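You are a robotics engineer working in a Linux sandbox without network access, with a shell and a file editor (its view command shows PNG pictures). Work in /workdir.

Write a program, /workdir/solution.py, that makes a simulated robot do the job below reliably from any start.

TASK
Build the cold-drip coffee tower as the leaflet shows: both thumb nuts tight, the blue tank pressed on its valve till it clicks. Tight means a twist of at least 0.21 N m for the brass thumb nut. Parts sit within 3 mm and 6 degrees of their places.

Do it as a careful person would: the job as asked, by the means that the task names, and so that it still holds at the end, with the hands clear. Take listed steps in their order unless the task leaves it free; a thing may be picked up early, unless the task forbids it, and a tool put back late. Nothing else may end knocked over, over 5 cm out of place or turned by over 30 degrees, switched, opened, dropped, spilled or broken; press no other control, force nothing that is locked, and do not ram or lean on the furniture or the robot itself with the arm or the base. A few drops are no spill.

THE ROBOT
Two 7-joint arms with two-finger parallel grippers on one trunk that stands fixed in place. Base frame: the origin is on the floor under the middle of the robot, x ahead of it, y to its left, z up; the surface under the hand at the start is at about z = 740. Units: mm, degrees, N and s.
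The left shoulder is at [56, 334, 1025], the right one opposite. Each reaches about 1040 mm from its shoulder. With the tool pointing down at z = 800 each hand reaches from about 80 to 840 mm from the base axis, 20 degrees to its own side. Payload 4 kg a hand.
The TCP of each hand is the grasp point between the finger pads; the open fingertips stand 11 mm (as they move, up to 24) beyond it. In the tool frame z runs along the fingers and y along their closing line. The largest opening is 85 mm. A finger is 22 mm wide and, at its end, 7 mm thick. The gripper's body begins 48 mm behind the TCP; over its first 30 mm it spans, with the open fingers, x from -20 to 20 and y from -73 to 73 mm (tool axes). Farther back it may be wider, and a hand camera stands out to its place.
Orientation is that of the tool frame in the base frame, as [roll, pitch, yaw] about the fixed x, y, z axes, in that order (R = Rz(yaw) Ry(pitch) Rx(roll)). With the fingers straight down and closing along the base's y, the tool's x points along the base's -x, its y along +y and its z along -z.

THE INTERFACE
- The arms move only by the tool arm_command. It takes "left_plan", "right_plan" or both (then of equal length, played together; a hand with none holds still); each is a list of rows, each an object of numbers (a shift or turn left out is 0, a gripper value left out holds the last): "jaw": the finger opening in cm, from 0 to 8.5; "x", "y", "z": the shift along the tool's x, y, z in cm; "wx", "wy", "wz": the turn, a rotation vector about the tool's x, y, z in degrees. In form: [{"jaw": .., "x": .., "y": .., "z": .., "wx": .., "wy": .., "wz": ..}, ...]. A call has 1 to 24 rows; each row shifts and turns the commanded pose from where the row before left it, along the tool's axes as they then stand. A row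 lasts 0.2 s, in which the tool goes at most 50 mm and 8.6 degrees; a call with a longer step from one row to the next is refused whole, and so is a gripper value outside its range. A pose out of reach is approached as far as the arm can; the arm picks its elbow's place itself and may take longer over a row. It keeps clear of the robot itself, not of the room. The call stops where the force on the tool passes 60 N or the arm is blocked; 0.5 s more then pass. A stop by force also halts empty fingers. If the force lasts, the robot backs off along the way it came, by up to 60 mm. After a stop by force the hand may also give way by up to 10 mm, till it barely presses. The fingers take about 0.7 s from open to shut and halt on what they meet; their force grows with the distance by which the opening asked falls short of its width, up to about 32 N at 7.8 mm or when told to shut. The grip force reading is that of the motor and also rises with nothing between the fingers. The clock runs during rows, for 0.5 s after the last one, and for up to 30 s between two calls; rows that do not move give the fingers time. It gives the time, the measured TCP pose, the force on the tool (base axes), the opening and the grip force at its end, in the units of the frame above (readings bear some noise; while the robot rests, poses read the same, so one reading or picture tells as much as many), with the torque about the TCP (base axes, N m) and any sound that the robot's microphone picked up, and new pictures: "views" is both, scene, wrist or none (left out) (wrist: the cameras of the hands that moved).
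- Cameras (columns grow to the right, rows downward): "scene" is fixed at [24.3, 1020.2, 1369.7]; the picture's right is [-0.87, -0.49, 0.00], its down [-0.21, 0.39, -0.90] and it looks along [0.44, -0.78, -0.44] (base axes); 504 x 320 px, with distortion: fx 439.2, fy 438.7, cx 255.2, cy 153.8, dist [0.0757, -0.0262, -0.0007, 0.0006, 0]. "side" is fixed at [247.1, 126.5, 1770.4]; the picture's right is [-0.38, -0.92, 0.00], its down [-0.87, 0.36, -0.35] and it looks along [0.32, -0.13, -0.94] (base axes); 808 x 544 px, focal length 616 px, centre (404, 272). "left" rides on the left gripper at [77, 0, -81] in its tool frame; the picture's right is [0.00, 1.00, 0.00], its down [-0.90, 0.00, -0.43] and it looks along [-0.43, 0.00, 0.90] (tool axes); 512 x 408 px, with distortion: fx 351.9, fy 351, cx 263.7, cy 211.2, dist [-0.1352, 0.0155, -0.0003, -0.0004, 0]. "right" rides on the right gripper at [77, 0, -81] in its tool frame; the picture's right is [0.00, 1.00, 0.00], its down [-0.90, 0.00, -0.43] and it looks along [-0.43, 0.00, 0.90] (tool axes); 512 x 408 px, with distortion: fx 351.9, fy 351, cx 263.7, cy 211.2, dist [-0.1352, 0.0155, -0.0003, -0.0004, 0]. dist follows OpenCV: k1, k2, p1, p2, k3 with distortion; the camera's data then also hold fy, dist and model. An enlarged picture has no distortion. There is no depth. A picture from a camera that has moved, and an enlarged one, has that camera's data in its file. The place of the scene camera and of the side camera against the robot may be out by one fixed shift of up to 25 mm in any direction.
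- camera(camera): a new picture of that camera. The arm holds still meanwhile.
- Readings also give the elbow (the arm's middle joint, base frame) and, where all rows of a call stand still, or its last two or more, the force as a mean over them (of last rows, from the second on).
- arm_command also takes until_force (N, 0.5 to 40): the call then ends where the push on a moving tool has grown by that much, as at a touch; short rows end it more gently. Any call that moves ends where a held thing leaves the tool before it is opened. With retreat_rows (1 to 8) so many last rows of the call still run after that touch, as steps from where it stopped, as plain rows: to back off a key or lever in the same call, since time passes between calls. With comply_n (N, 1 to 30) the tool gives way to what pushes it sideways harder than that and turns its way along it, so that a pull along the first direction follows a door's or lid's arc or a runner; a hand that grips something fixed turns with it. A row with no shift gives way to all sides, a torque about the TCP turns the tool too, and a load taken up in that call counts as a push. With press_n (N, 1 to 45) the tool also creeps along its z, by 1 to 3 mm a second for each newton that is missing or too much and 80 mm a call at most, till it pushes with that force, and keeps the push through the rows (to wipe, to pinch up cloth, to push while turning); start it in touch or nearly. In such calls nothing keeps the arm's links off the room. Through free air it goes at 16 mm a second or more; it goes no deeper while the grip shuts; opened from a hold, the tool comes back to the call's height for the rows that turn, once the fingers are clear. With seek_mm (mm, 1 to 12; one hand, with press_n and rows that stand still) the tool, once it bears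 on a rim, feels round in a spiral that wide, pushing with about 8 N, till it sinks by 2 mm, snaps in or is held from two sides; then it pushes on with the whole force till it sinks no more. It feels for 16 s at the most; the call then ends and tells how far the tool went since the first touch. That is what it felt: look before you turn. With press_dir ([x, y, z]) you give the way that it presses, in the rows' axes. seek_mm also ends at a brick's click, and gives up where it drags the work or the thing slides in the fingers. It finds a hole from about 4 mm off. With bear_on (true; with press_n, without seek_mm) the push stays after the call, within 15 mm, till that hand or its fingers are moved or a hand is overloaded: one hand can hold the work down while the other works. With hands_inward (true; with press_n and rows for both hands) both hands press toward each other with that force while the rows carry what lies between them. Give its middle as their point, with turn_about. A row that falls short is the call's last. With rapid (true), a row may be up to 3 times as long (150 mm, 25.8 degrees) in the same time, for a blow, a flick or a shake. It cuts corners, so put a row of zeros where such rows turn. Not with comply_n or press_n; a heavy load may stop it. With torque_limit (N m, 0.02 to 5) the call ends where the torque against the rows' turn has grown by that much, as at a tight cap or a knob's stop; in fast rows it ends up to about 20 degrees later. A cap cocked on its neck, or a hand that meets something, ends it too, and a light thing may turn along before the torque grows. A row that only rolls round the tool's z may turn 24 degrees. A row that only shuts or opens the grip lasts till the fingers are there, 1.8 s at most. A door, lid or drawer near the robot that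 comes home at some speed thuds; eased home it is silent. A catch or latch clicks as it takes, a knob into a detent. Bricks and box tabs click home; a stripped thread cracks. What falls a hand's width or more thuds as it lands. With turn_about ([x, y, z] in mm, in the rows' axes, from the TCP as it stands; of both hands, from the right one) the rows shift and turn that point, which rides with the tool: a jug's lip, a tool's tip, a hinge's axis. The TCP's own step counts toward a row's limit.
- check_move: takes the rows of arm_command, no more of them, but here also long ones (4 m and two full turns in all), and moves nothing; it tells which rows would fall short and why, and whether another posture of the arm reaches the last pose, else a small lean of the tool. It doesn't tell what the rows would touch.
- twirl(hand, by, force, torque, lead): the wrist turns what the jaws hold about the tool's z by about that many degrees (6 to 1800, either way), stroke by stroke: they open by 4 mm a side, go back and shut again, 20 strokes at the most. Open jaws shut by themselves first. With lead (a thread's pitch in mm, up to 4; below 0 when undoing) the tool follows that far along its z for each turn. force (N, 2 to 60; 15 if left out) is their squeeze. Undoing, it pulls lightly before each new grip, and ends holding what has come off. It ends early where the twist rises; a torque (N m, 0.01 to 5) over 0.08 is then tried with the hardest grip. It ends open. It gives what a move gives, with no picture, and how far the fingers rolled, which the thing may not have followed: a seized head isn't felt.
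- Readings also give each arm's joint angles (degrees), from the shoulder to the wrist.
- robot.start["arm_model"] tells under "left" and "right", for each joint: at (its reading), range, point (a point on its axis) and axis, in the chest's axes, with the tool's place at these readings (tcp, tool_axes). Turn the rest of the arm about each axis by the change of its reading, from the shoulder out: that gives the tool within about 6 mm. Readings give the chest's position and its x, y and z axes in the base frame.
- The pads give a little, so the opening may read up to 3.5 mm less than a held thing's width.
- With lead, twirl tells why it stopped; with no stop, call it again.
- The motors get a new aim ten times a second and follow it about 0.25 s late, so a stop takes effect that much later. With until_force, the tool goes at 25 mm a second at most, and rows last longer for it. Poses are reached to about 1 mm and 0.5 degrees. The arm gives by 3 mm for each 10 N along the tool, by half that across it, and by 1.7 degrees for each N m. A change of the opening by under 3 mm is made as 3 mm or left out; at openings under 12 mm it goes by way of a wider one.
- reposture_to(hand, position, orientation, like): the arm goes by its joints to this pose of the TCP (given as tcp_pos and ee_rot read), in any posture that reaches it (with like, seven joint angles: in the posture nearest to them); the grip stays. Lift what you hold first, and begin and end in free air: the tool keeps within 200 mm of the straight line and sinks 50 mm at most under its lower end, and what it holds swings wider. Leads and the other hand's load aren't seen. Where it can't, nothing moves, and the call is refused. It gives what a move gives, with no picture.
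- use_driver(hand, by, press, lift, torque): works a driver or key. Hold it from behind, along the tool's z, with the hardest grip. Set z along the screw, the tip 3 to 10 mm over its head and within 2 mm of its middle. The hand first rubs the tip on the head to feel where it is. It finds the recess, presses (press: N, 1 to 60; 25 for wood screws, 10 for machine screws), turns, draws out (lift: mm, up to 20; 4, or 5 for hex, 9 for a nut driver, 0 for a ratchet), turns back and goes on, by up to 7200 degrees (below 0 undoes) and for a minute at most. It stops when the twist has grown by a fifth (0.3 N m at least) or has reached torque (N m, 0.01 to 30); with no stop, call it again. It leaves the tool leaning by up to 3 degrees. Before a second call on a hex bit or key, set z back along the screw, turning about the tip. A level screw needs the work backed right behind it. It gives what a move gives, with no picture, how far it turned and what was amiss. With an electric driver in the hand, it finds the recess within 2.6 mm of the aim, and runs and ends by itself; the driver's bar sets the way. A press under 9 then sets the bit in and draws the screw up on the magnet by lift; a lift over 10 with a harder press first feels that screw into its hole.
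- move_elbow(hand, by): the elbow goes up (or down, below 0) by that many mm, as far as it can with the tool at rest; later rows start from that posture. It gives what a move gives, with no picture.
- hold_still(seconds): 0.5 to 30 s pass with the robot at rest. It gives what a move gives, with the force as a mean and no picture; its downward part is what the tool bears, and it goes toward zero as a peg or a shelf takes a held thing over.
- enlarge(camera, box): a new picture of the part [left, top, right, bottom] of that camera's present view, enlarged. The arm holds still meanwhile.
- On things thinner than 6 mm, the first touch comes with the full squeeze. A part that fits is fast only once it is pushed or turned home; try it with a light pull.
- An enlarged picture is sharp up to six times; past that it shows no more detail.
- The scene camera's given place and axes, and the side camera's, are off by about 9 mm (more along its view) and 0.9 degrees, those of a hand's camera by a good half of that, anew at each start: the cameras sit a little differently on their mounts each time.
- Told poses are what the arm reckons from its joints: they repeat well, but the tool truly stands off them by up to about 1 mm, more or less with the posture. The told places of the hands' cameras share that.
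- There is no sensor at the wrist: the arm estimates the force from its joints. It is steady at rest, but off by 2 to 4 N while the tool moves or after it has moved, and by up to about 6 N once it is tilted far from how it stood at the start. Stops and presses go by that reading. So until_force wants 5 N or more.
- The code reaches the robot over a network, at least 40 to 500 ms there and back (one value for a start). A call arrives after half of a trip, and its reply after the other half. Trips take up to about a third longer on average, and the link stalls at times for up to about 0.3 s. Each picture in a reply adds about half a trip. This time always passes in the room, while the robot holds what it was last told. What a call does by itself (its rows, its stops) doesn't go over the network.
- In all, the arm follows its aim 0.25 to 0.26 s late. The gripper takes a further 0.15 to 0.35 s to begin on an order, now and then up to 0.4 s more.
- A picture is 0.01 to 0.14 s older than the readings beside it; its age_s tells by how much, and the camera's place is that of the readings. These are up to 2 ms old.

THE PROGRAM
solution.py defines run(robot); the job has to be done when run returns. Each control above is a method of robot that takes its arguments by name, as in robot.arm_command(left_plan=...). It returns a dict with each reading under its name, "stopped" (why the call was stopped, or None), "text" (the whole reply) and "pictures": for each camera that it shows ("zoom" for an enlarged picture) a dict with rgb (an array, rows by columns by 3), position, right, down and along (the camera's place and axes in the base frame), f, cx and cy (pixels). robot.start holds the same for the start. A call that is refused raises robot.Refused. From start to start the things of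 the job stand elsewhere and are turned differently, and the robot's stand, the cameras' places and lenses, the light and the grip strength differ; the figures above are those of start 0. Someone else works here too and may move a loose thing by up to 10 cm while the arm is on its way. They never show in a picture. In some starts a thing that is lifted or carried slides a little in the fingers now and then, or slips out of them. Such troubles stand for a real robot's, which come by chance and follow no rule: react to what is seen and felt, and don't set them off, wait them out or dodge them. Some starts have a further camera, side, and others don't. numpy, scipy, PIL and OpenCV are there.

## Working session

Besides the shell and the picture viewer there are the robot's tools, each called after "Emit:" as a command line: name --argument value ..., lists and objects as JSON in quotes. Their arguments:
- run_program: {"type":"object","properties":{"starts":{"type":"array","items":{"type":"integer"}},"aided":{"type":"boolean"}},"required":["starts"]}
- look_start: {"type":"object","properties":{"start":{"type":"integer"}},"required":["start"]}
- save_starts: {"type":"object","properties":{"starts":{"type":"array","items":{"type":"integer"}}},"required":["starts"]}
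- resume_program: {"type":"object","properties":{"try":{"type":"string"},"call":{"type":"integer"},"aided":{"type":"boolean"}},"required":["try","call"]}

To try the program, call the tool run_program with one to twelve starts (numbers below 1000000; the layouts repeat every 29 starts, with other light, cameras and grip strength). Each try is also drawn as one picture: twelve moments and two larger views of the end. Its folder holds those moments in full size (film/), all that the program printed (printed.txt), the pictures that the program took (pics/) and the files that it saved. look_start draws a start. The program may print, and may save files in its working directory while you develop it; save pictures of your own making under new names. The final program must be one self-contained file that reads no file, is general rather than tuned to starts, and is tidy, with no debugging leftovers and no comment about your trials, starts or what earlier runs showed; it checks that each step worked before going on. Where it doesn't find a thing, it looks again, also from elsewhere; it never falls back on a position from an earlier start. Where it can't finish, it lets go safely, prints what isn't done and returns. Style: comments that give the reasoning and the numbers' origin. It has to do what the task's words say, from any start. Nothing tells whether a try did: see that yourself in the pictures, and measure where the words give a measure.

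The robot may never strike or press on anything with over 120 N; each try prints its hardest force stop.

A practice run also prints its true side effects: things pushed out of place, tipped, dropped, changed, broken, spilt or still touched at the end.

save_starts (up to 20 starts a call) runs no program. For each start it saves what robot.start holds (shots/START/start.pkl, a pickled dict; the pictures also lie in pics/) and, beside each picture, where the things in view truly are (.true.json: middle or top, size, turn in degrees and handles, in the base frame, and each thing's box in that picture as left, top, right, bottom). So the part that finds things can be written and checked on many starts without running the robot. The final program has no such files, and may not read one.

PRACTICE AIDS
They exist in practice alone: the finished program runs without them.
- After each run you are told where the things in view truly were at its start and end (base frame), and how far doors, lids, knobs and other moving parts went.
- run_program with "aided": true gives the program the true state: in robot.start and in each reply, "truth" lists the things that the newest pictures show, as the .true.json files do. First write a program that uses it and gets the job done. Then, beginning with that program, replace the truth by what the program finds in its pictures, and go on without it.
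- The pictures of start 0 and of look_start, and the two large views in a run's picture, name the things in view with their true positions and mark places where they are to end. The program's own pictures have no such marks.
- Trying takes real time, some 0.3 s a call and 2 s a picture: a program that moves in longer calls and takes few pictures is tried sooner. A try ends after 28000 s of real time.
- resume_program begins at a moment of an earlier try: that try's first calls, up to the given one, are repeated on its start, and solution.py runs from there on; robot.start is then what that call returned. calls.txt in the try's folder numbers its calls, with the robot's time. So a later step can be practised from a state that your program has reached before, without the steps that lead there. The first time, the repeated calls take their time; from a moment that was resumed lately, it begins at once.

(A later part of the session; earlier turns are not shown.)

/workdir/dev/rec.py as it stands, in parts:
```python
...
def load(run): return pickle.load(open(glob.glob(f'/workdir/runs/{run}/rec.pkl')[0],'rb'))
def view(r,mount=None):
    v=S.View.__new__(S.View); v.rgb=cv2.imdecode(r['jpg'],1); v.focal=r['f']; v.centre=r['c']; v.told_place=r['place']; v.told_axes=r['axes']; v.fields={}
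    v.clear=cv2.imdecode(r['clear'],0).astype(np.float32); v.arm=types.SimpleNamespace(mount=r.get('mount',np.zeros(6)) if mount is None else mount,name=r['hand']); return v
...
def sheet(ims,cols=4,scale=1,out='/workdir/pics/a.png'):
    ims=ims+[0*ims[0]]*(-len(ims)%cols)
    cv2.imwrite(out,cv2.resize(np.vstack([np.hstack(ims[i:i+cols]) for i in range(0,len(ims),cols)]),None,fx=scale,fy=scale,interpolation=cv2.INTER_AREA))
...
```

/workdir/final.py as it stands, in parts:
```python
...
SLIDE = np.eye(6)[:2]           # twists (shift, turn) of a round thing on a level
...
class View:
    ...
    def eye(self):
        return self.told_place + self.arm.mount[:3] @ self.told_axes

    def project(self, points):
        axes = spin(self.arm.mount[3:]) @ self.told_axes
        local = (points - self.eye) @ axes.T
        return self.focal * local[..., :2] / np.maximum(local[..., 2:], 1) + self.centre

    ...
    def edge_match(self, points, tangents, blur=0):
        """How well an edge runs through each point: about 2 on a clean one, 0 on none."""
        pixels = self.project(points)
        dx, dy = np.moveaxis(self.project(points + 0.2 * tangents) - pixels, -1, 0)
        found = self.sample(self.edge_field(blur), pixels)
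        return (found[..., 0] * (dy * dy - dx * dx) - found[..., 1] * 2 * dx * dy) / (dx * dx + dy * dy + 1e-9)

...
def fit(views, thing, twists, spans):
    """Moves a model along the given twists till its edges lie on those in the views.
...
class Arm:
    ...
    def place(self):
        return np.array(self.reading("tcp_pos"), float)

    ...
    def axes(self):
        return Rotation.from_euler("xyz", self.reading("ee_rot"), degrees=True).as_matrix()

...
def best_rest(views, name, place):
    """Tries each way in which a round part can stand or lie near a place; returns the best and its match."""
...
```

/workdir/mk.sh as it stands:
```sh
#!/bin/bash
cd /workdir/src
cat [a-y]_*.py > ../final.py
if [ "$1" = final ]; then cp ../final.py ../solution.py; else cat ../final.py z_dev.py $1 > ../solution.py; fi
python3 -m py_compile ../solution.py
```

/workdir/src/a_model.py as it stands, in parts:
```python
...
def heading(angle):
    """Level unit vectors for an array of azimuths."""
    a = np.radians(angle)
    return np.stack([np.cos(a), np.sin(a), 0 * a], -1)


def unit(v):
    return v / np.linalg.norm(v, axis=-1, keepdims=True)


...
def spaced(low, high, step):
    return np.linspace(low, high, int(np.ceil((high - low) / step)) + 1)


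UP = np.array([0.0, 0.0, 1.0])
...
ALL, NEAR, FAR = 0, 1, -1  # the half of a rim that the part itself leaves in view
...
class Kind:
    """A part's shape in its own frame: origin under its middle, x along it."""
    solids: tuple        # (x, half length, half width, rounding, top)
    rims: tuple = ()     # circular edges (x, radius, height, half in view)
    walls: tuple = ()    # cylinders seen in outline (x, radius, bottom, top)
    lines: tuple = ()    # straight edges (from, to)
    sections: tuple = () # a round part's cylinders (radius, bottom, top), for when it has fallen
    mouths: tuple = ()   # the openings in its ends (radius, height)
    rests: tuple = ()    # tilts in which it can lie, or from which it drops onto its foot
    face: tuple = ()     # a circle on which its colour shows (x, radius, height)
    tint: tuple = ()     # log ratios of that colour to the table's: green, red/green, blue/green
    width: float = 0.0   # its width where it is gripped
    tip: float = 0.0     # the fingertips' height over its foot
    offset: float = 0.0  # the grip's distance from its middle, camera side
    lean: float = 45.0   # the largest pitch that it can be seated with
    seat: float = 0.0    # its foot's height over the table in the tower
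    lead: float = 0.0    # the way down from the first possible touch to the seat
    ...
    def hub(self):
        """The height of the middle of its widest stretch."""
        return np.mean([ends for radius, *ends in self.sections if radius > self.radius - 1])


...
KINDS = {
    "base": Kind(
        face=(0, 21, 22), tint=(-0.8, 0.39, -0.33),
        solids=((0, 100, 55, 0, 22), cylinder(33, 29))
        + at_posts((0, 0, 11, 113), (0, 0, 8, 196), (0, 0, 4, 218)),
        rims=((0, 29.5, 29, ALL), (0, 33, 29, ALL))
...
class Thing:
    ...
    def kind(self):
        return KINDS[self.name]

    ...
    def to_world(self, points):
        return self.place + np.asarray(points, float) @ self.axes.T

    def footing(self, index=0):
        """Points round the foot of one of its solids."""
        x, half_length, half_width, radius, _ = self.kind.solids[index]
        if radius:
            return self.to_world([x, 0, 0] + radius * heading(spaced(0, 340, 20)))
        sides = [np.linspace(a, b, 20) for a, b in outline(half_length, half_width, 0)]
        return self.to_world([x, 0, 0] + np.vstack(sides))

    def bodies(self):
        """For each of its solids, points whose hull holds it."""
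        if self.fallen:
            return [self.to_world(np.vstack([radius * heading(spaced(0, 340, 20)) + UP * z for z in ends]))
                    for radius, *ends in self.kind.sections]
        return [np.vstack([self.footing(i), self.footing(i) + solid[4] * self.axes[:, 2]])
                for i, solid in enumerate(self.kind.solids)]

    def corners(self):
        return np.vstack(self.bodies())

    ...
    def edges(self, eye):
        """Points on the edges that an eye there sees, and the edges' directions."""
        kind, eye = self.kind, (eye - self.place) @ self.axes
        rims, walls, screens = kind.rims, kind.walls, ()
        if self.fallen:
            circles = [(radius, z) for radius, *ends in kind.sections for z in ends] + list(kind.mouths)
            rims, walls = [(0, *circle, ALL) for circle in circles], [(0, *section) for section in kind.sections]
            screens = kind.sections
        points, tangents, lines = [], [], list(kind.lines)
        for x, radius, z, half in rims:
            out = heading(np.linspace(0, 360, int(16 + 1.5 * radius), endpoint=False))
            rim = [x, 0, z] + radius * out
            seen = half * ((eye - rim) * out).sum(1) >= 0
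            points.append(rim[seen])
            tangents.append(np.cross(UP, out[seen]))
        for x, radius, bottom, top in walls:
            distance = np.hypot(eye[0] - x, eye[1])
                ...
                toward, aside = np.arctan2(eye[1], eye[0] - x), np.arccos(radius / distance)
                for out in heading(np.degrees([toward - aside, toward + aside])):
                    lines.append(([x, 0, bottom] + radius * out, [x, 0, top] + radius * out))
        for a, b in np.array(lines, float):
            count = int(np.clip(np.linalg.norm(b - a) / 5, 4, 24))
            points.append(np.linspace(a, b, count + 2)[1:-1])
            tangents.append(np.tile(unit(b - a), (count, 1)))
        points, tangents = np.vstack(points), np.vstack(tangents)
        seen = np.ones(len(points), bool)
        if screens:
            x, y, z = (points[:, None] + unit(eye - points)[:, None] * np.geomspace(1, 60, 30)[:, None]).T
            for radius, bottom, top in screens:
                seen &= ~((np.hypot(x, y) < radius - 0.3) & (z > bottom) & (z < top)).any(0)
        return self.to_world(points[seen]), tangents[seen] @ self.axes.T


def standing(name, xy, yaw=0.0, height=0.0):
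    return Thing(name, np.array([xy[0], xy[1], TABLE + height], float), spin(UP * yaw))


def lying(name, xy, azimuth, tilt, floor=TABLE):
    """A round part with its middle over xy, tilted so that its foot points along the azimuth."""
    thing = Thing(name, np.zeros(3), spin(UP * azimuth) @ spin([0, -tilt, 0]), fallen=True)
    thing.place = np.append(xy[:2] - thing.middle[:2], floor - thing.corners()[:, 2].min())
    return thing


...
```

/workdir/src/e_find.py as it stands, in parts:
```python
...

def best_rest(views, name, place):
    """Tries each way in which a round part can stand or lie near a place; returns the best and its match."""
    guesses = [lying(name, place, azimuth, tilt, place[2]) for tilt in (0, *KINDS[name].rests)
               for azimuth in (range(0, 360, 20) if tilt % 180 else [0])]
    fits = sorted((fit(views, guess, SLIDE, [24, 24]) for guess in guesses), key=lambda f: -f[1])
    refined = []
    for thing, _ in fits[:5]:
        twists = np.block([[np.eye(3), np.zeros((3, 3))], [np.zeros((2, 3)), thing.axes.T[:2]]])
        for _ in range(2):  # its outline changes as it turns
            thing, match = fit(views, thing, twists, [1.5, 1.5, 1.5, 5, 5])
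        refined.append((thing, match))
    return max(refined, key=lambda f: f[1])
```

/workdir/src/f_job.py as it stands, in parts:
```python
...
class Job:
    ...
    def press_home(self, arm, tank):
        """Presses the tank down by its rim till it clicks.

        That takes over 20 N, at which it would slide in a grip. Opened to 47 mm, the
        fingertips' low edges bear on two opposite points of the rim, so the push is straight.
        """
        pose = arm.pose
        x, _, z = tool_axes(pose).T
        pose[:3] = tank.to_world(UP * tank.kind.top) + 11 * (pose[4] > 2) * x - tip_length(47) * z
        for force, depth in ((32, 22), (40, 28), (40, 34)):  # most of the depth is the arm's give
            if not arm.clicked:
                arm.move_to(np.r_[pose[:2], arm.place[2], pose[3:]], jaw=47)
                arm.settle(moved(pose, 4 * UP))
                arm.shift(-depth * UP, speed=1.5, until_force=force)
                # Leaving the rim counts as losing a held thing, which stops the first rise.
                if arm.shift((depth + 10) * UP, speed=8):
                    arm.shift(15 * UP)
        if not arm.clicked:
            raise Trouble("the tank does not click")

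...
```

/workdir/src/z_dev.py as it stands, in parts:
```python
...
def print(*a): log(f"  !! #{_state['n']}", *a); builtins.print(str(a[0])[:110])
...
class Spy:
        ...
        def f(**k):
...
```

```bash
cd /workdir; sed -i 's/Opened to 47 mm/Opened to 48 mm/; s/tip_length(47)/tip_length(48)/; s/jaw=47)/jaw=48)/; s/((32, 22), (40, 28), (40, 34))/((32, 26), (40, 30), (40, 34))/' src/f_job.py; ./mk.sh; cat > dev/t17.py <<'E'
# benchmark of best_rest on the recorded inspections
from rec import *
import sys,time,os
from multiprocessing import Pool
def cases(runs):
    out=[]
    for run in runs:
        for r in load(run).get('inspect',[]):
            if r['truth'] is None: continue
            if np.linalg.norm(np.array(r['truth']['centre'])[:2]-r['place'][:2])>32: r['absent']=True
            r['run']=run; out.append(r)
    return out
RUNS=['021_start0','022_start7','022_start40']+[os.path.basename(d) for d in sorted(glob.glob('/workdir/runs/0[2-9]*')) if os.path.basename(d)>'025' and os.path.exists(d+'/rec.pkl')]
def one(r):
    t0=time.time(); vs=[view(v) for v in r['views']]
    t,m=S.best_rest(vs,r['name'],r['place']); tr=r['truth']
    e=np.linalg.norm(t.middle-tr['centre']); d=None
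    if 'label' in r and 20<tr['tilt']<160: d=float(np.degrees(np.arccos(np.clip(r['label'][1][:,2]@t.axes[:,2],-1,1))))
    return dict(run=r['run'],n=r['n'],name=r['name'],true=tr['tilt'],tilt=t.tilt,e=e,d=d,m=m,t=time.time()-t0,absent=r.get('absent'),low=t.corners()[:,2].min()-740,pose=(t.place,t.axes))
if __name__=='__main__':
    cs=cases(RUNS); names=sys.argv[1:]
    if names: cs=[c for c in cs if c['name'] in names]
    # drop repeats of easy upright cases
    seen={}; keep=[]
    for c in cs:
        k=(c['run'],c['name'],c['truth']['tilt'],c.get('absent')); seen[k]=seen.get(k,0)+1
        if seen[k]<=(2 if c['truth']['tilt']==0 else 5): keep.append(c)
    with Pool(2) as p: res=p.map(one,keep,1)
    pickle.dump(res,open('/tmp/t17.pkl','wb'))
    bad=[r for r in res if not r['absent'] and (abs(r['true']-r['tilt'])>8 or r['e']>3.5 or (r['d'] or 0)>15 or r['m']<0.5)]
    for r in bad: print(r['run'][4:],r['n'],r['name'],'true',r['true'],f"got {r['tilt']:.0f} e {r['e']:.1f} d {r['d'] and round(r['d'])} m {r['m']:.2f} low {r['low']:.1f}")
    print('absent',[(r['name'],round(float(r['m']),2)) for r in res if r['absent']])
    print(len(bad),'of',len(res),'time',np.mean([r['t'] for r in res]).round(1))
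    for n in sorted({r['name'] for r in res}): print(n,'min m',min([round(float(r['m']),2) for r in res if r['name']==n and not r['absent'] and r not in bad],default=None),end='; ')
E
cd dev; OMP_NUM_THREADS=1 timeout 560 python3 t17.py
```

```text
start0 147 valve true 127 got 52 e 6.4 d None m 0.67 low -1.7
start0 329 nut true 180 got 1 e 4.2 d None m 1.36 low -4.2
start7 141 valve true 127 got 53 e 5.3 d 179 m 0.73 low -1.6
start7 265 nut true 180 got 2 e 4.1 d None m 1.30 low -4.0
start7 574 tank true 90 got 90 e 1.2 d 180 m 1.31 low -0.5
start7 1025 cup true 90 got 90 e 1.5 d 90 m 1.28 low -0.4
start7 2032 lid true 151 got 147 e 0.6 d 55 m 1.23 low -2.0
start7 2087 lid true 151 got 147 e 0.8 d 56 m 1.19 low -1.9
start7 2148 lid true 151 got 148 e 0.7 d 56 m 1.19 low -1.7
start40 608 nut true 180 got 0 e 3.7 d None m 1.26 low -3.6
start40 710 tank true 90 got 90 e 1.1 d 180 m 1.52 low -0.5
start40 745 tank true 90 got 90 e 1.0 d 180 m 1.61 low -0.5
start40 774 tank true 90 got 91 e 1.0 d 179 m 1.51 low -0.7
start40 806 tank true 90 got 91 e 1.5 d 179 m 1.60 low -0.7
start40 838 tank true 90 got 91 e 1.5 d 179 m 1.51 low -0.7
absent [('tank', 0.53), ('filter', 0.21), ('carafe', 0.47), ('carafe', 0.4), ('funnel', 0.27), ('funnel', 0.16), ('carafe', 0.46), ('lid', 0.31), ('lid', 0.29), ('funnel', 0.22), ('spreader', 0.46), ('spreader', 0.49), ('spreader', 0.47), ('spreader', 0.26)]
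15 of 98 time 5.8
carafe min m 1.3; cup min m 1.13; filter min m 0.83; funnel min m 1.93; lid min m 1.13; nut min m 0.92; spreader min m 2.16; tank min m 1.09; valve min m 0.71; 
```

```bash
cd /workdir/dev; cat > t18.py <<'E'
from rec import *
import sys
res={(r['run'],r['n']):r for r in pickle.load(open('/tmp/t17.pkl','rb'))}
ims=[]; over=sys.argv[1]
for a in sys.argv[2:]:
    run,ns=a.split(':'); R=load(run); run=glob.glob('/workdir/runs/'+run)[0].split('/')[-1]
    for r in R['inspect']:
        if str(r['n']) not in ns.split(','): continue
        t=S.Thing(r['name'],*(r['label'][:2] if over=='label' else res[run,r['n']]['pose']),True)
        for v in r['views']:
            v=view(v); u=v.project(t.middle); h=int(v.focal/np.linalg.norm(v.eye-t.middle)*(max(t.kind.radius,t.kind.top/2)+12))
            im=cv2.resize(cv2.getRectSubPix(v.rgb[...,::-1].copy(),(2*h,2*h),tuple(map(float,u))),(300,300),interpolation=cv2.INTER_CUBIC)
            if over!='none':
                for p in v.project(t.edges(v.eye)[0]): cv2.circle(im,tuple(((p-u)*150/h*8+150*8).round().astype(int)),8,(0,255,0),-1,cv2.LINE_AA,3)
            cv2.putText(im,f"{r['n']} {r['truth']['tilt']}",(4,16),0,0.5,(0,0,255),1); ims.append(im)
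sheet(ims,6,1)
E
python3 t18.py none 022_start7:104,141,265,333 022_start40:112,608
```

```text
(no output)
```

View /workdir/pics/a.png

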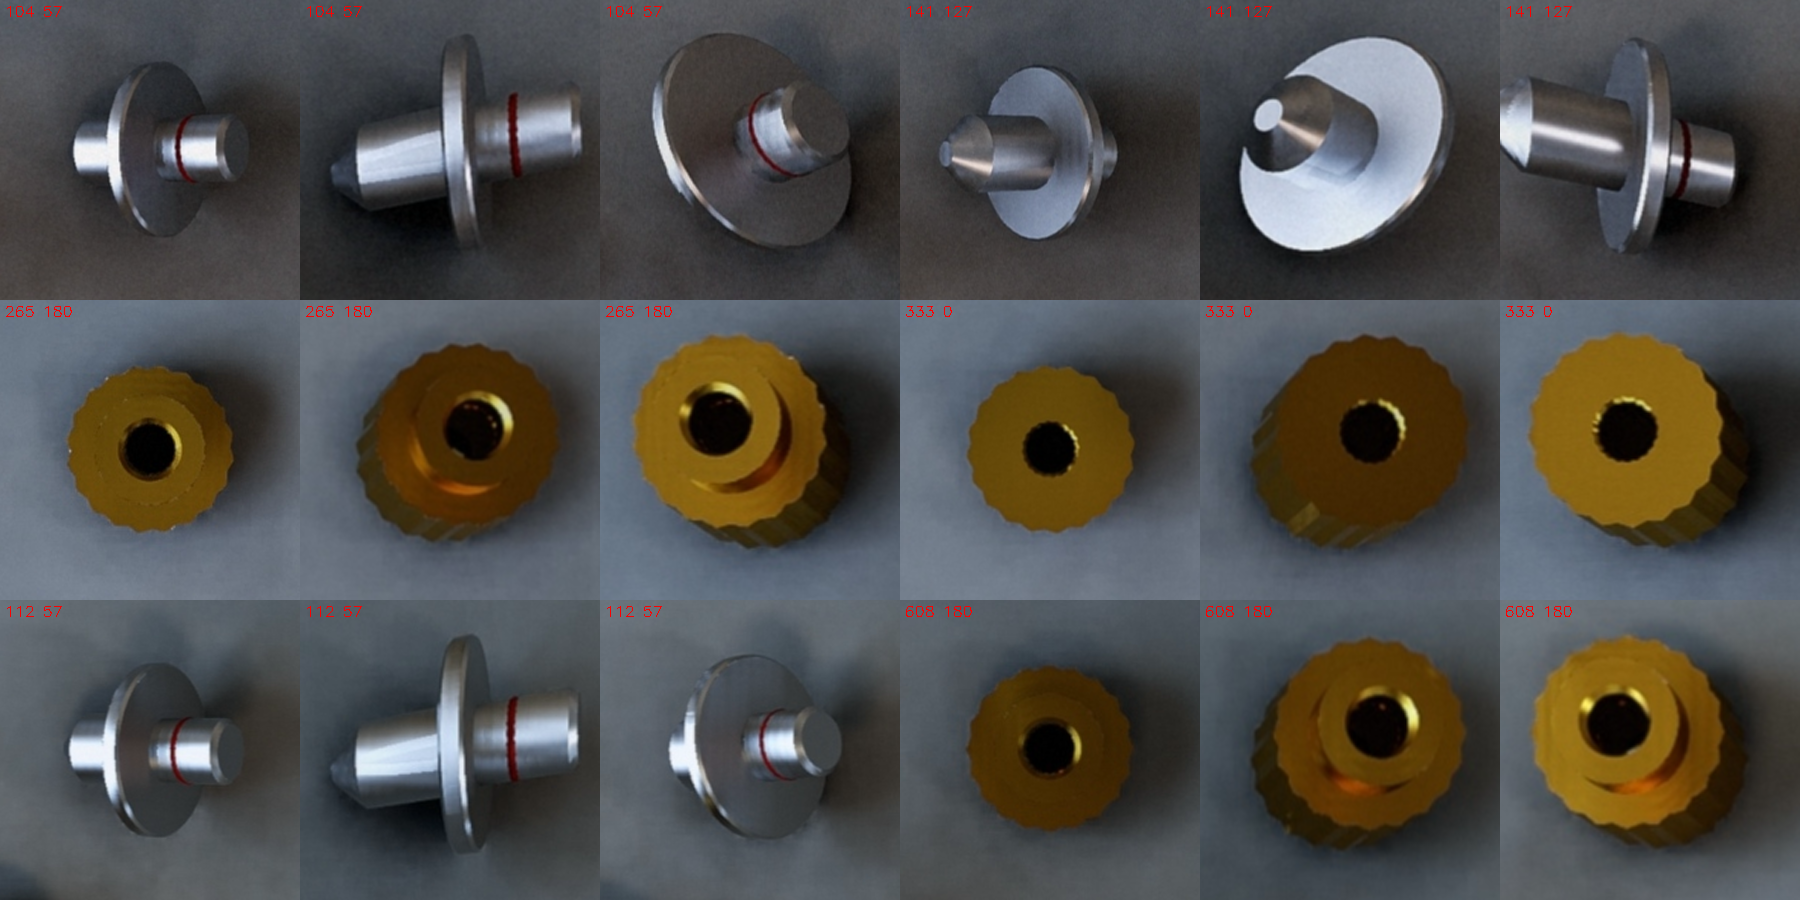

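```bash
cd /workdir/dev; python3 t18.py none 022_start7:367,574,545,912,1139,1250 022_start40:710,1337
```

```text
(no output)
```

View /workdir/pics/a.png

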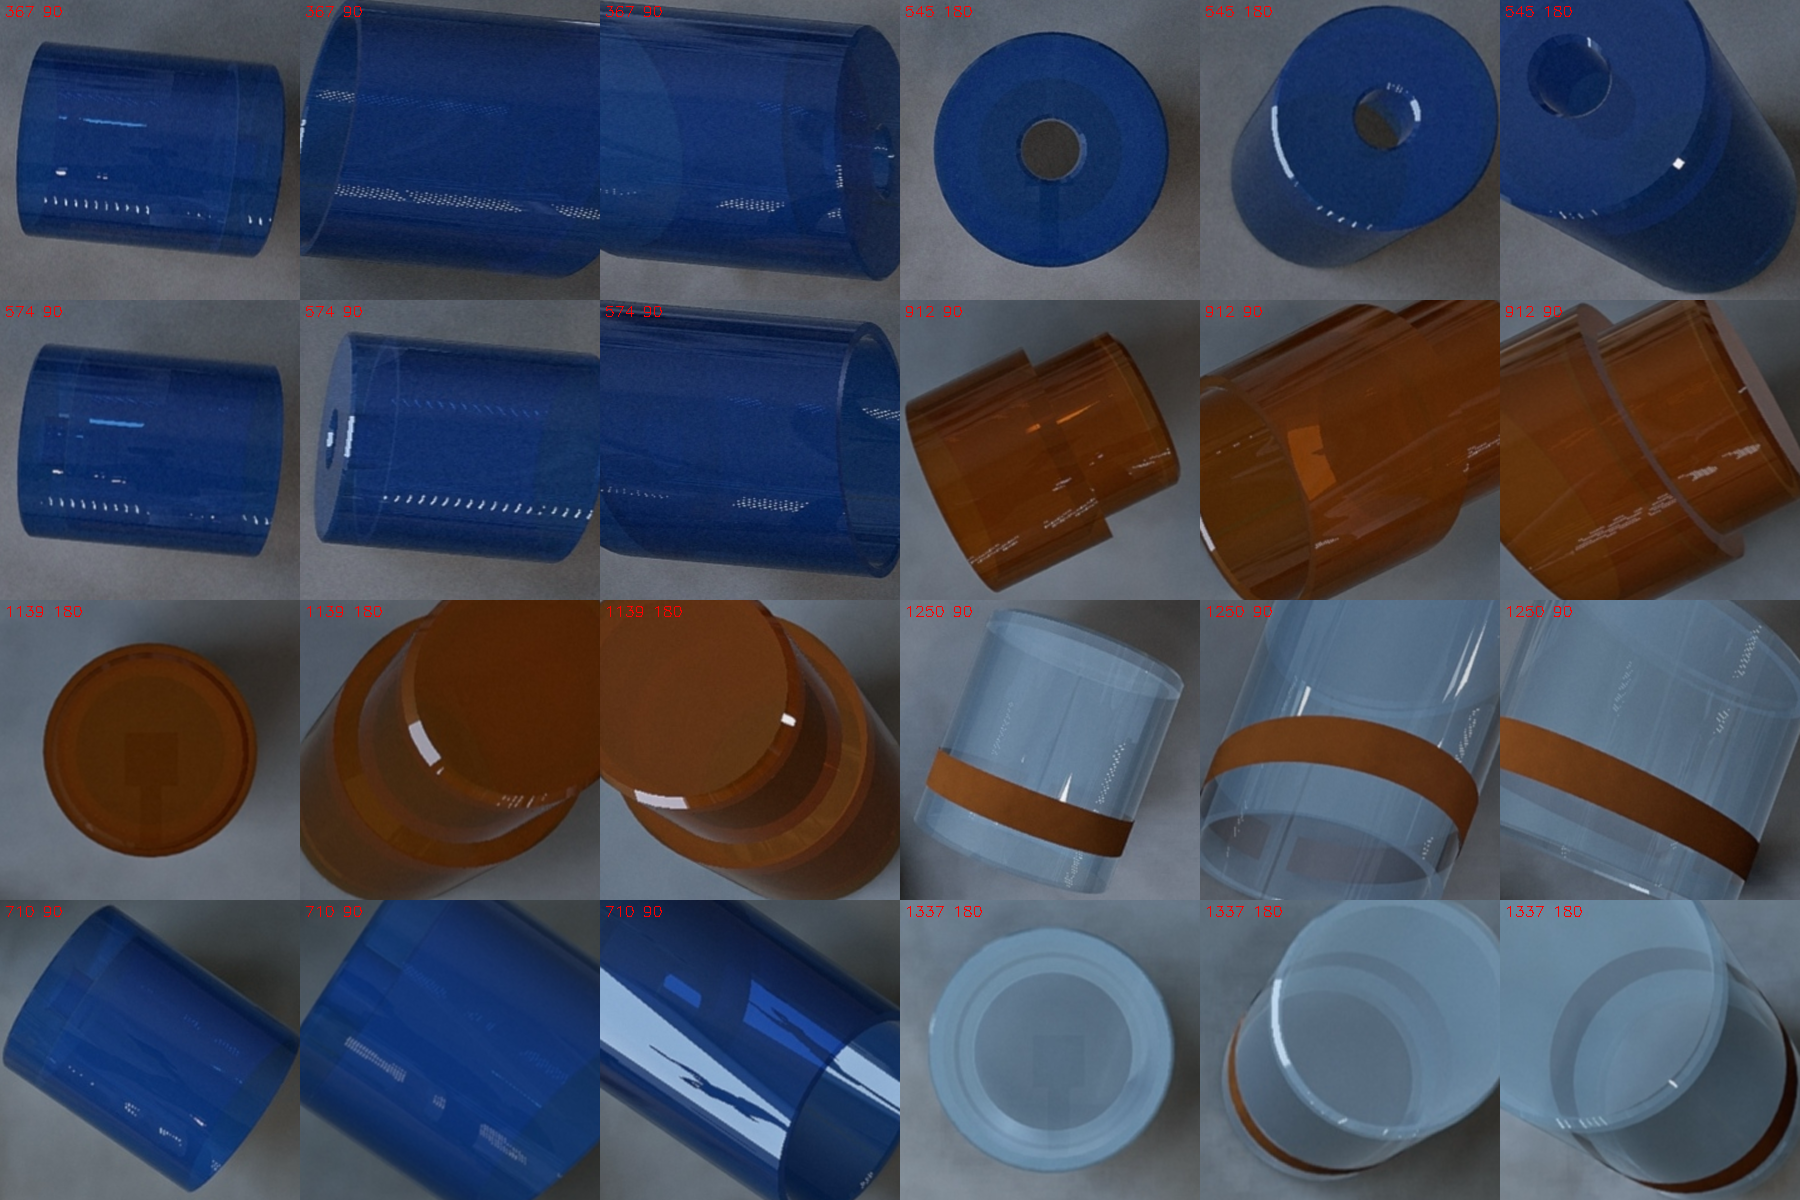

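```bash
cd /workdir/dev; cat > t19.py <<'E'
from t17 import *
import matplotlib; matplotlib.use('Agg'); import matplotlib.pyplot as plt
cs=cases(RUNS); res={(r['run'],r['n']):r for r in pickle.load(open('/tmp/t17.pkl','rb'))}
names=['valve','nut','filter','lid','cup','carafe']
fig,ax=plt.subplots(1,6,figsize=(20,8))
for a,name in zip(ax,names):
    k=S.KINDS[name]; rs=np.arange(1,k.radius+2,0.25); zs=np.arange(-2,k.top+2,0.25); tot=np.zeros((len(zs),len(rs))); cnt=tot.copy(); used=0
    for c in cs:
        r=res.get((c['run'],c['n']))
        if c['name']!=name or not r or c.get('absent') or c['truth']['tilt']<20 or abs(r['true']-r['tilt'])>6 or r['e']>3 or used>=6: continue
        used+=1; t=S.Thing(name,*r['pose'],True)
        for v in c['views']:
            v=view(v); eye=(v.eye-t.place)@t.axes; out=S.heading(np.arange(0,360,10.))
            for i,z in enumerate(zs):
                P=(rs[:,None,None]*out+S.UP*z); T=np.broadcast_to(np.cross(S.UP,out),P.shape)
                x,y,zz=np.moveaxis(P[...,None,:]+S.unit(eye-P)[...,None,:]*np.geomspace(1.5,50,10)[:,None],-1,0)
                seen=np.ones(P.shape[:2],bool)
                for R,b,tp in k.sections: seen&=~((np.hypot(x,y)<R-2)&(zz>b+1)&(zz<tp-1)).any(-1)
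                m=v.edge_match(t.to_world(P),T@t.axes.T,0.6); tot[i]+=(m*seen).sum(1); cnt[i]+=seen.sum(1)
    a.imshow(tot/(cnt+30),origin='lower',extent=[rs[0]-.125,rs[-1]+.125,zs[0]-.125,zs[-1]+.125],vmin=0,vmax=1.5,cmap='inferno'); a.set_title(f'{name} {used}')
    for R,b,tp in k.sections: a.plot([R,R],[b,tp],'c.',ms=5)
    a.set_xticks(np.arange(0,k.radius+2,4)); a.set_yticks(np.arange(0,k.top+2,2)); a.tick_params(labelsize=7)
plt.tight_layout(); plt.savefig('/workdir/pics/a.png',dpi=90)
E
OMP_NUM_THREADS=1 timeout 560 python3 t19.py
```

```text
Traceback (most recent call last):
  File "/workdir/dev/t19.py", line 2, in <module>
    import matplotlib; matplotlib.use('Agg'); import matplotlib.pyplot as plt
    ^^^^^^^^^^^^^^^^^
ModuleNotFoundError: No module named 'matplotlib'
```

View /workdir/pics/a.png

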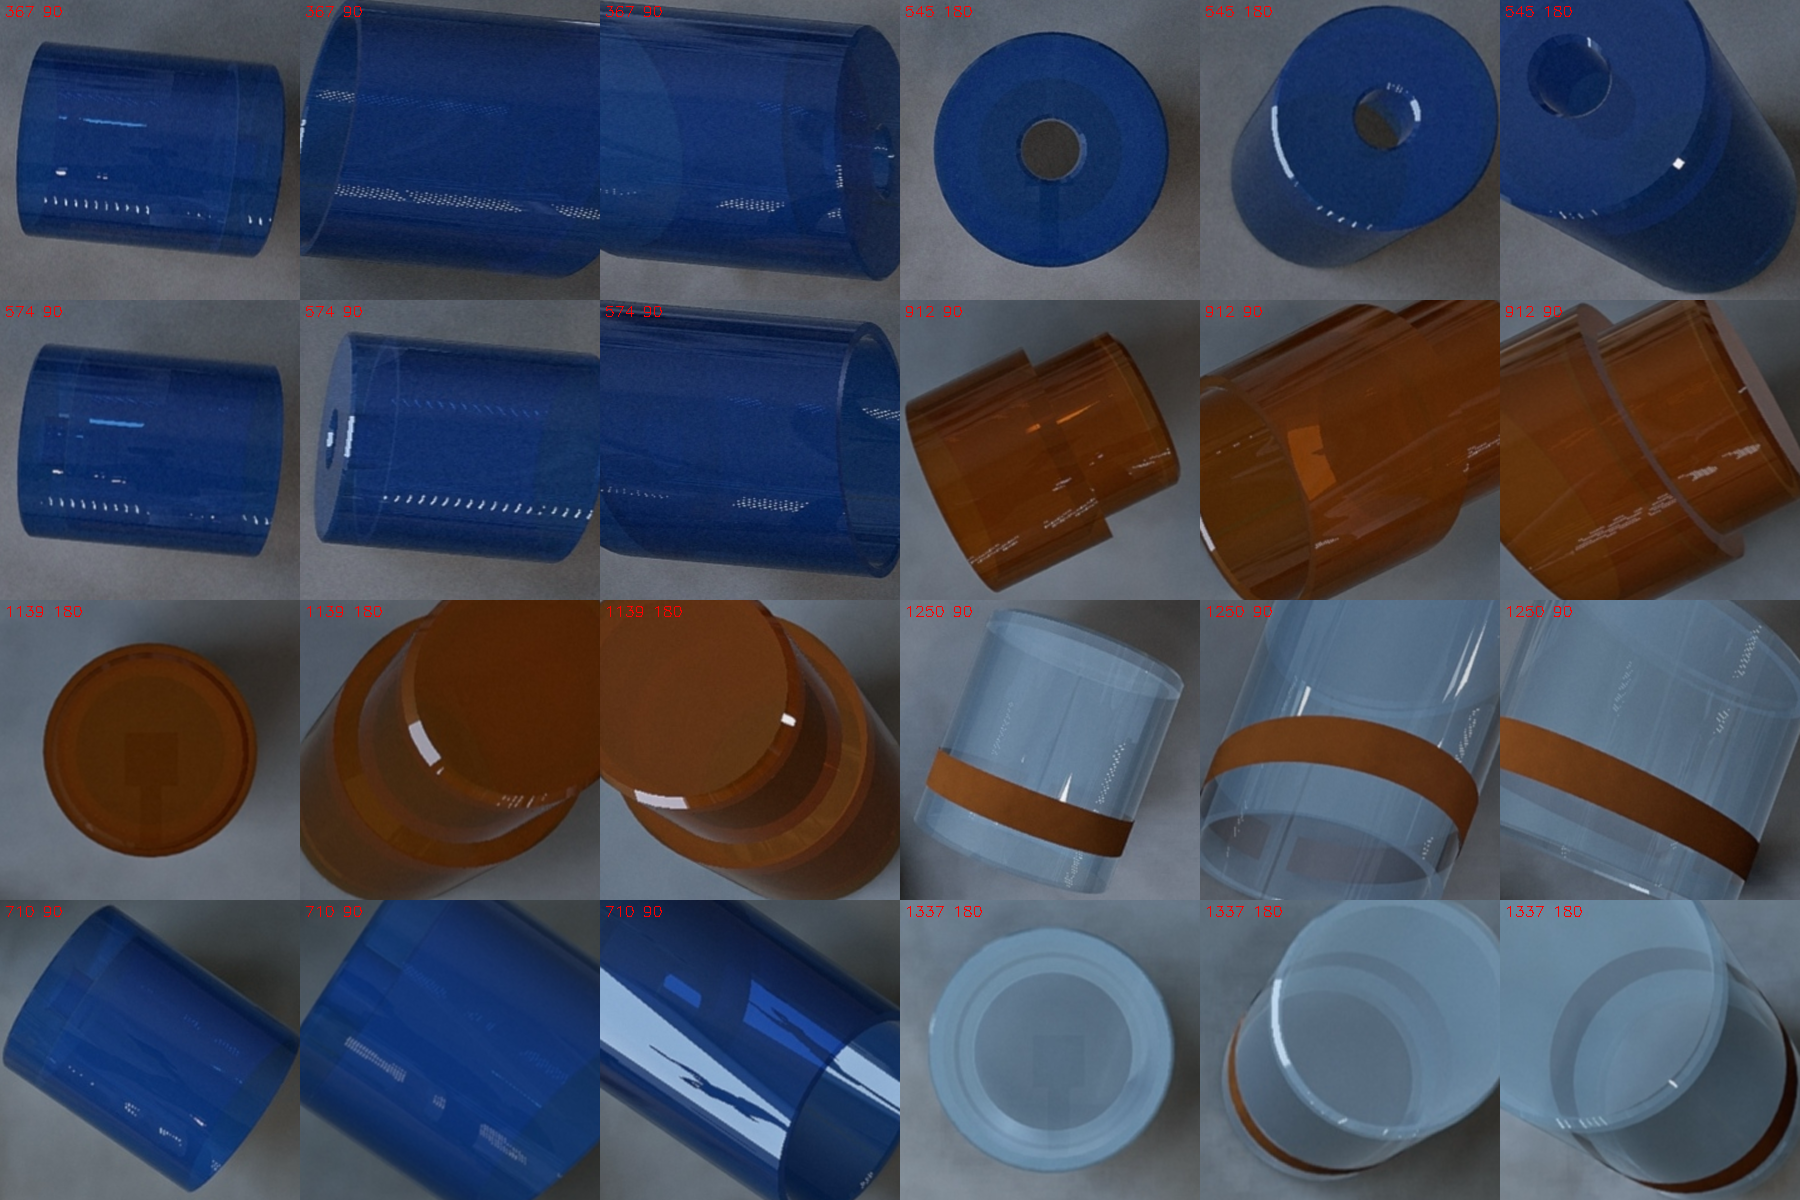

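```bash
cd /workdir/dev; python3 - <<'E'
s=open('t19.py').read()
s=s.replace("import matplotlib; matplotlib.use('Agg'); import matplotlib.pyplot as plt\n","")
s=s.replace("fig,ax=plt.subplots(1,6,figsize=(20,8))\nfor a,name in zip(ax,names):","ims=[]\nfor name in names:")
s=s[:s.index("    a.imshow")]+'''    M=tot/(cnt+30); im=cv2.applyColorMap(np.clip(cv2.resize(M[::-1],None,fx=2.5,fy=2.5,interpolation=cv2.INTER_CUBIC)*170,0,255).astype(np.uint8),cv2.COLORMAP_INFERNO)
    im=cv2.copyMakeBorder(im,660-len(im),0,0,6,cv2.BORDER_CONSTANT,value=(90,90,90))
    for R,b,tp in k.sections:
        for z in (b,tp): cv2.circle(im,(int((R-1)*10+1),int(660-(z+2)*10-1)),2,(255,255,0),-1)
    ims.append(im)
    pk=np.argwhere((M==S.maximum_filter(M,7))&(M>0.45)); print(name,used,sorted([(float(rs[j]),float(zs[i]),round(float(M[i,j]),1)) for i,j in pk],key=lambda p:p[1]))
cv2.imwrite('/workdir/pics/a.png',np.hstack(ims))
'''
open('t19.py','w').write(s)
E
OMP_NUM_THREADS=1 timeout 560 python3 t19.py
```

```text
valve 6 [(1.0, -0.5, 0.5), (2.5, 2.0, 0.5), (1.0, 4.5, 0.9), (4.75, 5.25, 0.5), (7.25, 5.75, 0.6), (1.25, 21.0, 0.5), (4.5, 21.0, 0.6), (11.5, 21.25, 0.5), (13.25, 21.25, 0.5), (14.5, 21.75, 0.5), (16.75, 21.75, 0.5), (18.75, 22.0, 0.7), (8.0, 22.25, 0.7), (16.75, 23.75, 0.5), (1.25, 24.75, 0.7), (2.25, 25.25, 0.6), (19.0, 26.0, 1.0), (4.0, 31.0, 0.9), (6.0, 31.25, 0.8), (3.75, 32.25, 0.8), (7.0, 32.5, 0.8), (6.75, 42.0, 0.5), (5.25, 42.25, 0.6)]
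nut 5 [(2.0, -0.25, 0.8), (5.0, -0.25, 0.9), (8.75, 0.0, 1.1), (4.25, 1.0, 0.7), (1.0, 3.75, 0.8), (2.5, 3.75, 1.0), (13.5, 4.0, 0.9), (6.75, 5.25, 0.7), (13.75, 14.0, 1.0), (4.5, 14.5, 0.7), (1.0, 14.75, 0.9)]
filter 1 [(16.5, -0.75, 0.9), (17.75, 0.0, 0.9), (18.0, 2.5, 0.9), (15.0, 3.0, 0.6), (3.75, 4.5, 0.5), (1.0, 4.75, 0.5), (1.0, 29.0, 0.5), (6.5, 29.5, 0.7), (6.5, 40.0, 1.1), (3.5, 41.0, 0.6), (2.5, 42.25, 0.7)]
lid 6 [(26.75, 0.0, 0.5), (24.25, 0.75, 1.1), (24.75, 3.75, 0.9), (22.5, 4.25, 1.2), (25.25, 7.0, 0.8), (28.5, 7.0, 1.2), (22.75, 7.5, 0.7), (28.75, 9.5, 1.0), (25.5, 12.5, 0.6), (25.75, 13.75, 0.6), (24.25, 14.5, 0.6), (25.5, 14.75, 0.6), (23.25, 16.5, 0.6), (26.25, 16.75, 0.7), (28.5, 17.0, 0.5), (21.75, 19.0, 0.6), (16.25, 21.0, 0.5), (24.5, 21.0, 0.6), (14.25, 21.25, 0.7), (23.25, 23.5, 0.6), (21.75, 23.75, 0.5)]
cup 6 [(1.0, -2.0, 0.6), (20.5, 0.0, 1.2), (16.25, 0.5, 0.6), (1.75, 1.0, 0.5), (4.5, 1.0, 0.5), (6.25, 1.0, 0.5), (8.25, 1.0, 0.5), (10.5, 1.0, 0.5), (21.75, 1.5, 0.9), (18.75, 3.75, 0.5), (3.25, 22.0, 0.8), (11.0, 22.0, 0.5), (21.75, 22.0, 0.6), (27.0, 22.0, 1.2), (16.5, 23.25, 0.6), (21.5, 23.25, 0.7), (23.5, 23.25, 0.5), (23.5, 53.0, 0.8), (27.0, 54.0, 1.6)]
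carafe 6 [(15.25, -1.5, 0.5), (17.0, -1.25, 0.5), (27.25, 0.0, 0.9), (25.0, 0.5, 0.8), (28.5, 1.25, 0.9), (25.25, 3.5, 0.7), (28.5, 4.0, 0.9), (22.5, 39.0, 0.7), (24.75, 39.0, 0.7), (28.5, 40.0, 1.6), (1.0, 40.75, 1.1), (10.25, 40.75, 0.8), (15.5, 40.75, 0.9), (21.75, 40.75, 0.9), (19.75, 41.0, 0.9), (22.0, 49.0, 0.8), (28.75, 50.0, 1.7), (22.0, 50.75, 0.8), (11.25, 51.0, 0.6), (15.75, 51.0, 0.7), (25.0, 51.25, 0.7), (25.25, 59.25, 0.9), (28.25, 60.0, 1.1), (1.5, 61.0, 0.7), (6.75, 61.0, 0.5)]
```

View /workdir/pics/a.png

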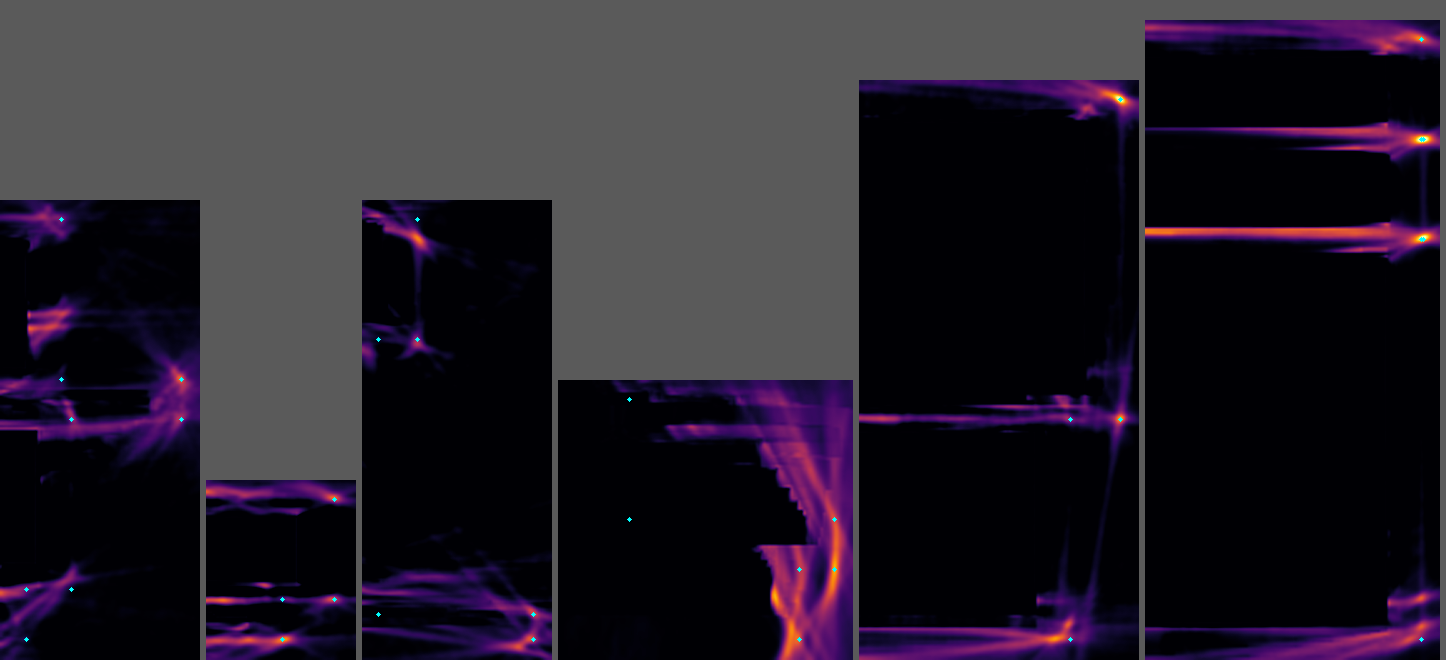

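```bash
cd /workdir; python3 - <<'E'
import re
p='src/a_model.py'; s=open(p).read()
s=s.replace('''    sections: tuple = () # a round part's cylinders (radius, bottom, top), for when it has fallen
    mouths: tuple = ()   # the openings in its ends (radius, height)
''','''    profile: tuple = ()  # a round part's whole contour (radius, height), for when it has fallen
    rings: tuple = ()    # further circles on that contour and in its ends
''')
s=s.replace('''        return np.mean([ends for radius, *ends in self.sections if radius > self.radius - 1])
''','''        heights = [z for radius, z in self.profile if radius > self.radius - 1]
        return (heights[0] + heights[-1]) / 2
''')
new={
'carafe':"profile=((27.3, 0), (28.5, 1.2), (28.6, 40), (28.7, 50), (28.4, 60)), rings=((28.5, 4), (25.3, 59.5)),\n        rests=(90, 180),",
'funnel':"profile=((24, 0), (25, 8), (28.5, 8), (28.5, 16)), rings=((5, 0), (25, 16)), rests=(78, 180),",
'cup':"profile=((20.5, 0), (22, 1.5), (22, 22), (27, 22), (27, 54)), rings=((23.7, 53.3),), rests=(77, 90, 180),",
'filter':"profile=((17.7, 0), (18, 2.5), (2.5, 2.5), (2.5, 29.5), (6.5, 29.5), (6.5, 40.3), (5.3, 41.5)),\n        rests=(12, 107, 180),",
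'spreader':"profile=((23, 0), (23.5, 7), (28.1, 7), (28.1, 15)), rings=((25, 15),), rests=(78, 180),",
'nut':"profile=((8.7, 0), (8.7, 4), (13.7, 4), (13.7, 14)), rings=((4.8, 0), (4.4, 14)), rests=(90, 180),",
'valve':"profile=((2, 0), (8, 6), (8, 22), (18.8, 22), (18.8, 26), (7, 26), (7, 41), (5.7, 42)),\n        rings=((7.1, 31.3), (7.1, 32.6)), rests=(57, 127, 180),",
'tank':"profile=((28.5, 0), (28.5, 66)), rings=((7.5, 0), (25.5, 65.5)), rests=(90, 180),",
'lid':"profile=((24.3, 0), (25, 7), (28.5, 7), (28.5, 11.2), (8, 12), (8, 22), (6, 24)), rests=(70, 150, 180),"}
for k,v in new.items():
    s,n=re.subn(r'("%s": Kind\(\n        )sections=.*\n'%k, lambda m:m.group(1)+v+'\n', s); assert n==1,k
old=s[s.index("            return [self.to_world(np.vstack([radius * heading(spaced(0, 340, 20))"):s.index("        return [np.vstack([self.footing(i)")]
s=s.replace(old,'''            circles = [self.to_world(radius * heading(spaced(0, 340, 20)) + UP * z) for radius, z in self.kind.profile]
            return [np.vstack(pair) for pair in zip(circles, circles[1:])]
''')
old=s[s.index("        rims, walls, screens = kind.rims"):s.index("        points, tangents, lines = [], []")]
s=s.replace(old,'''        rims, walls = kind.rims, kind.walls
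        if self.fallen:
            rims = [(0, *circle, ALL) for circle in kind.profile + kind.rings]
            walls = [(0, radius, bottom, top) for (radius, bottom), (upper, top) in zip(kind.profile, kind.profile[1:])
                     if top > bottom + 2 and abs(upper - radius) < 1]
''')
old=s[s.index("        seen = np.ones(len(points), bool)"):s.index("def standing(")]
s=s.replace(old,'''        if self.fallen:  # which of them it hides itself is found along the lines of sight
            x, y, z = (points[:, None] + unit(eye - points)[:, None] * np.geomspace(1, 60, 30)[:, None]).T
            radii, heights = np.transpose(kind.profile)
            seen = (np.hypot(x, y) > np.interp(z, heights, radii, 0, 0) - 0.3).all(0)
            points, tangents = points[seen], tangents[seen]
        return self.to_world(points), tangents @ self.axes.T


''')
open(p,'w').write(s)
p='src/f_job.py'; s=open(p).read(); s=s.replace('.sections','.profile'); open(p,'w').write(s)
p='src/e_find.py'; s=open(p).read()
s=s[:s.index("def best_rest")]+'''def best_rest(views, name, place):
    """Tries each way in which a round part can stand or lie near a place; returns the best and its match."""
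    def refined(thing):
        twists = np.block([[np.eye(3), np.zeros((3, 3))], [np.zeros((2, 3)), thing.axes.T[:2]]])
        for _ in range(2):  # its outline changes as it turns
            thing, match = fit(views, thing, twists, [1.5, 1.5, 1.5, 5, 5])
        # Upside down, a part can look like an upright one sunk into its floor.
        return thing, match - 0.25 * max(0, place[2] - thing.corners()[:, 2].min() - 1)

    fits = []
    for tilt in (0, *KINDS[name].rests):
        tries = [fit(views, lying(name, place, azimuth, tilt, place[2]), SLIDE, [24, 24])
                 for azimuth in (range(0, 360, 15) if tilt % 180 else [0])]
        fits += [refined(thing) for thing, _ in sorted(tries, key=lambda f: -f[1])[:2]]
    best = max(fits, key=lambda f: f[1])[0]
    if abs(best.tilt - 90) < 10:  # end for end it may differ by little
        fits.append(refined(lying(name, best.middle, best.yaw + 180, 90, place[2])))
    return max(fits, key=lambda f: f[1])
'''
open(p,'w').write(s)
E
./mk.sh; cd dev; OMP_NUM_THREADS=1 timeout 570 python3 t17.py valve nut tank lid filter cup
```

```text
start7 1025 cup true 90 got 90 e 1.5 d 90 m 1.46 low -0.3
start7 2032 lid true 151 got 149 e 0.9 d 53 m 1.46 low -0.5
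start7 2087 lid true 151 got 149 e 0.8 d 54 m 1.38 low -0.4
start7 2148 lid true 151 got 149 e 0.7 d 54 m 1.37 low -0.6
absent [('tank', 0.51), ('filter', 0.19), ('lid', 0.34), ('lid', 0.3)]
4 of 72 time 6.7
cup min m 1.38; filter min m 0.88; lid min m 1.24; nut min m 0.93; tank min m 1.21; valve min m 0.87; 
```

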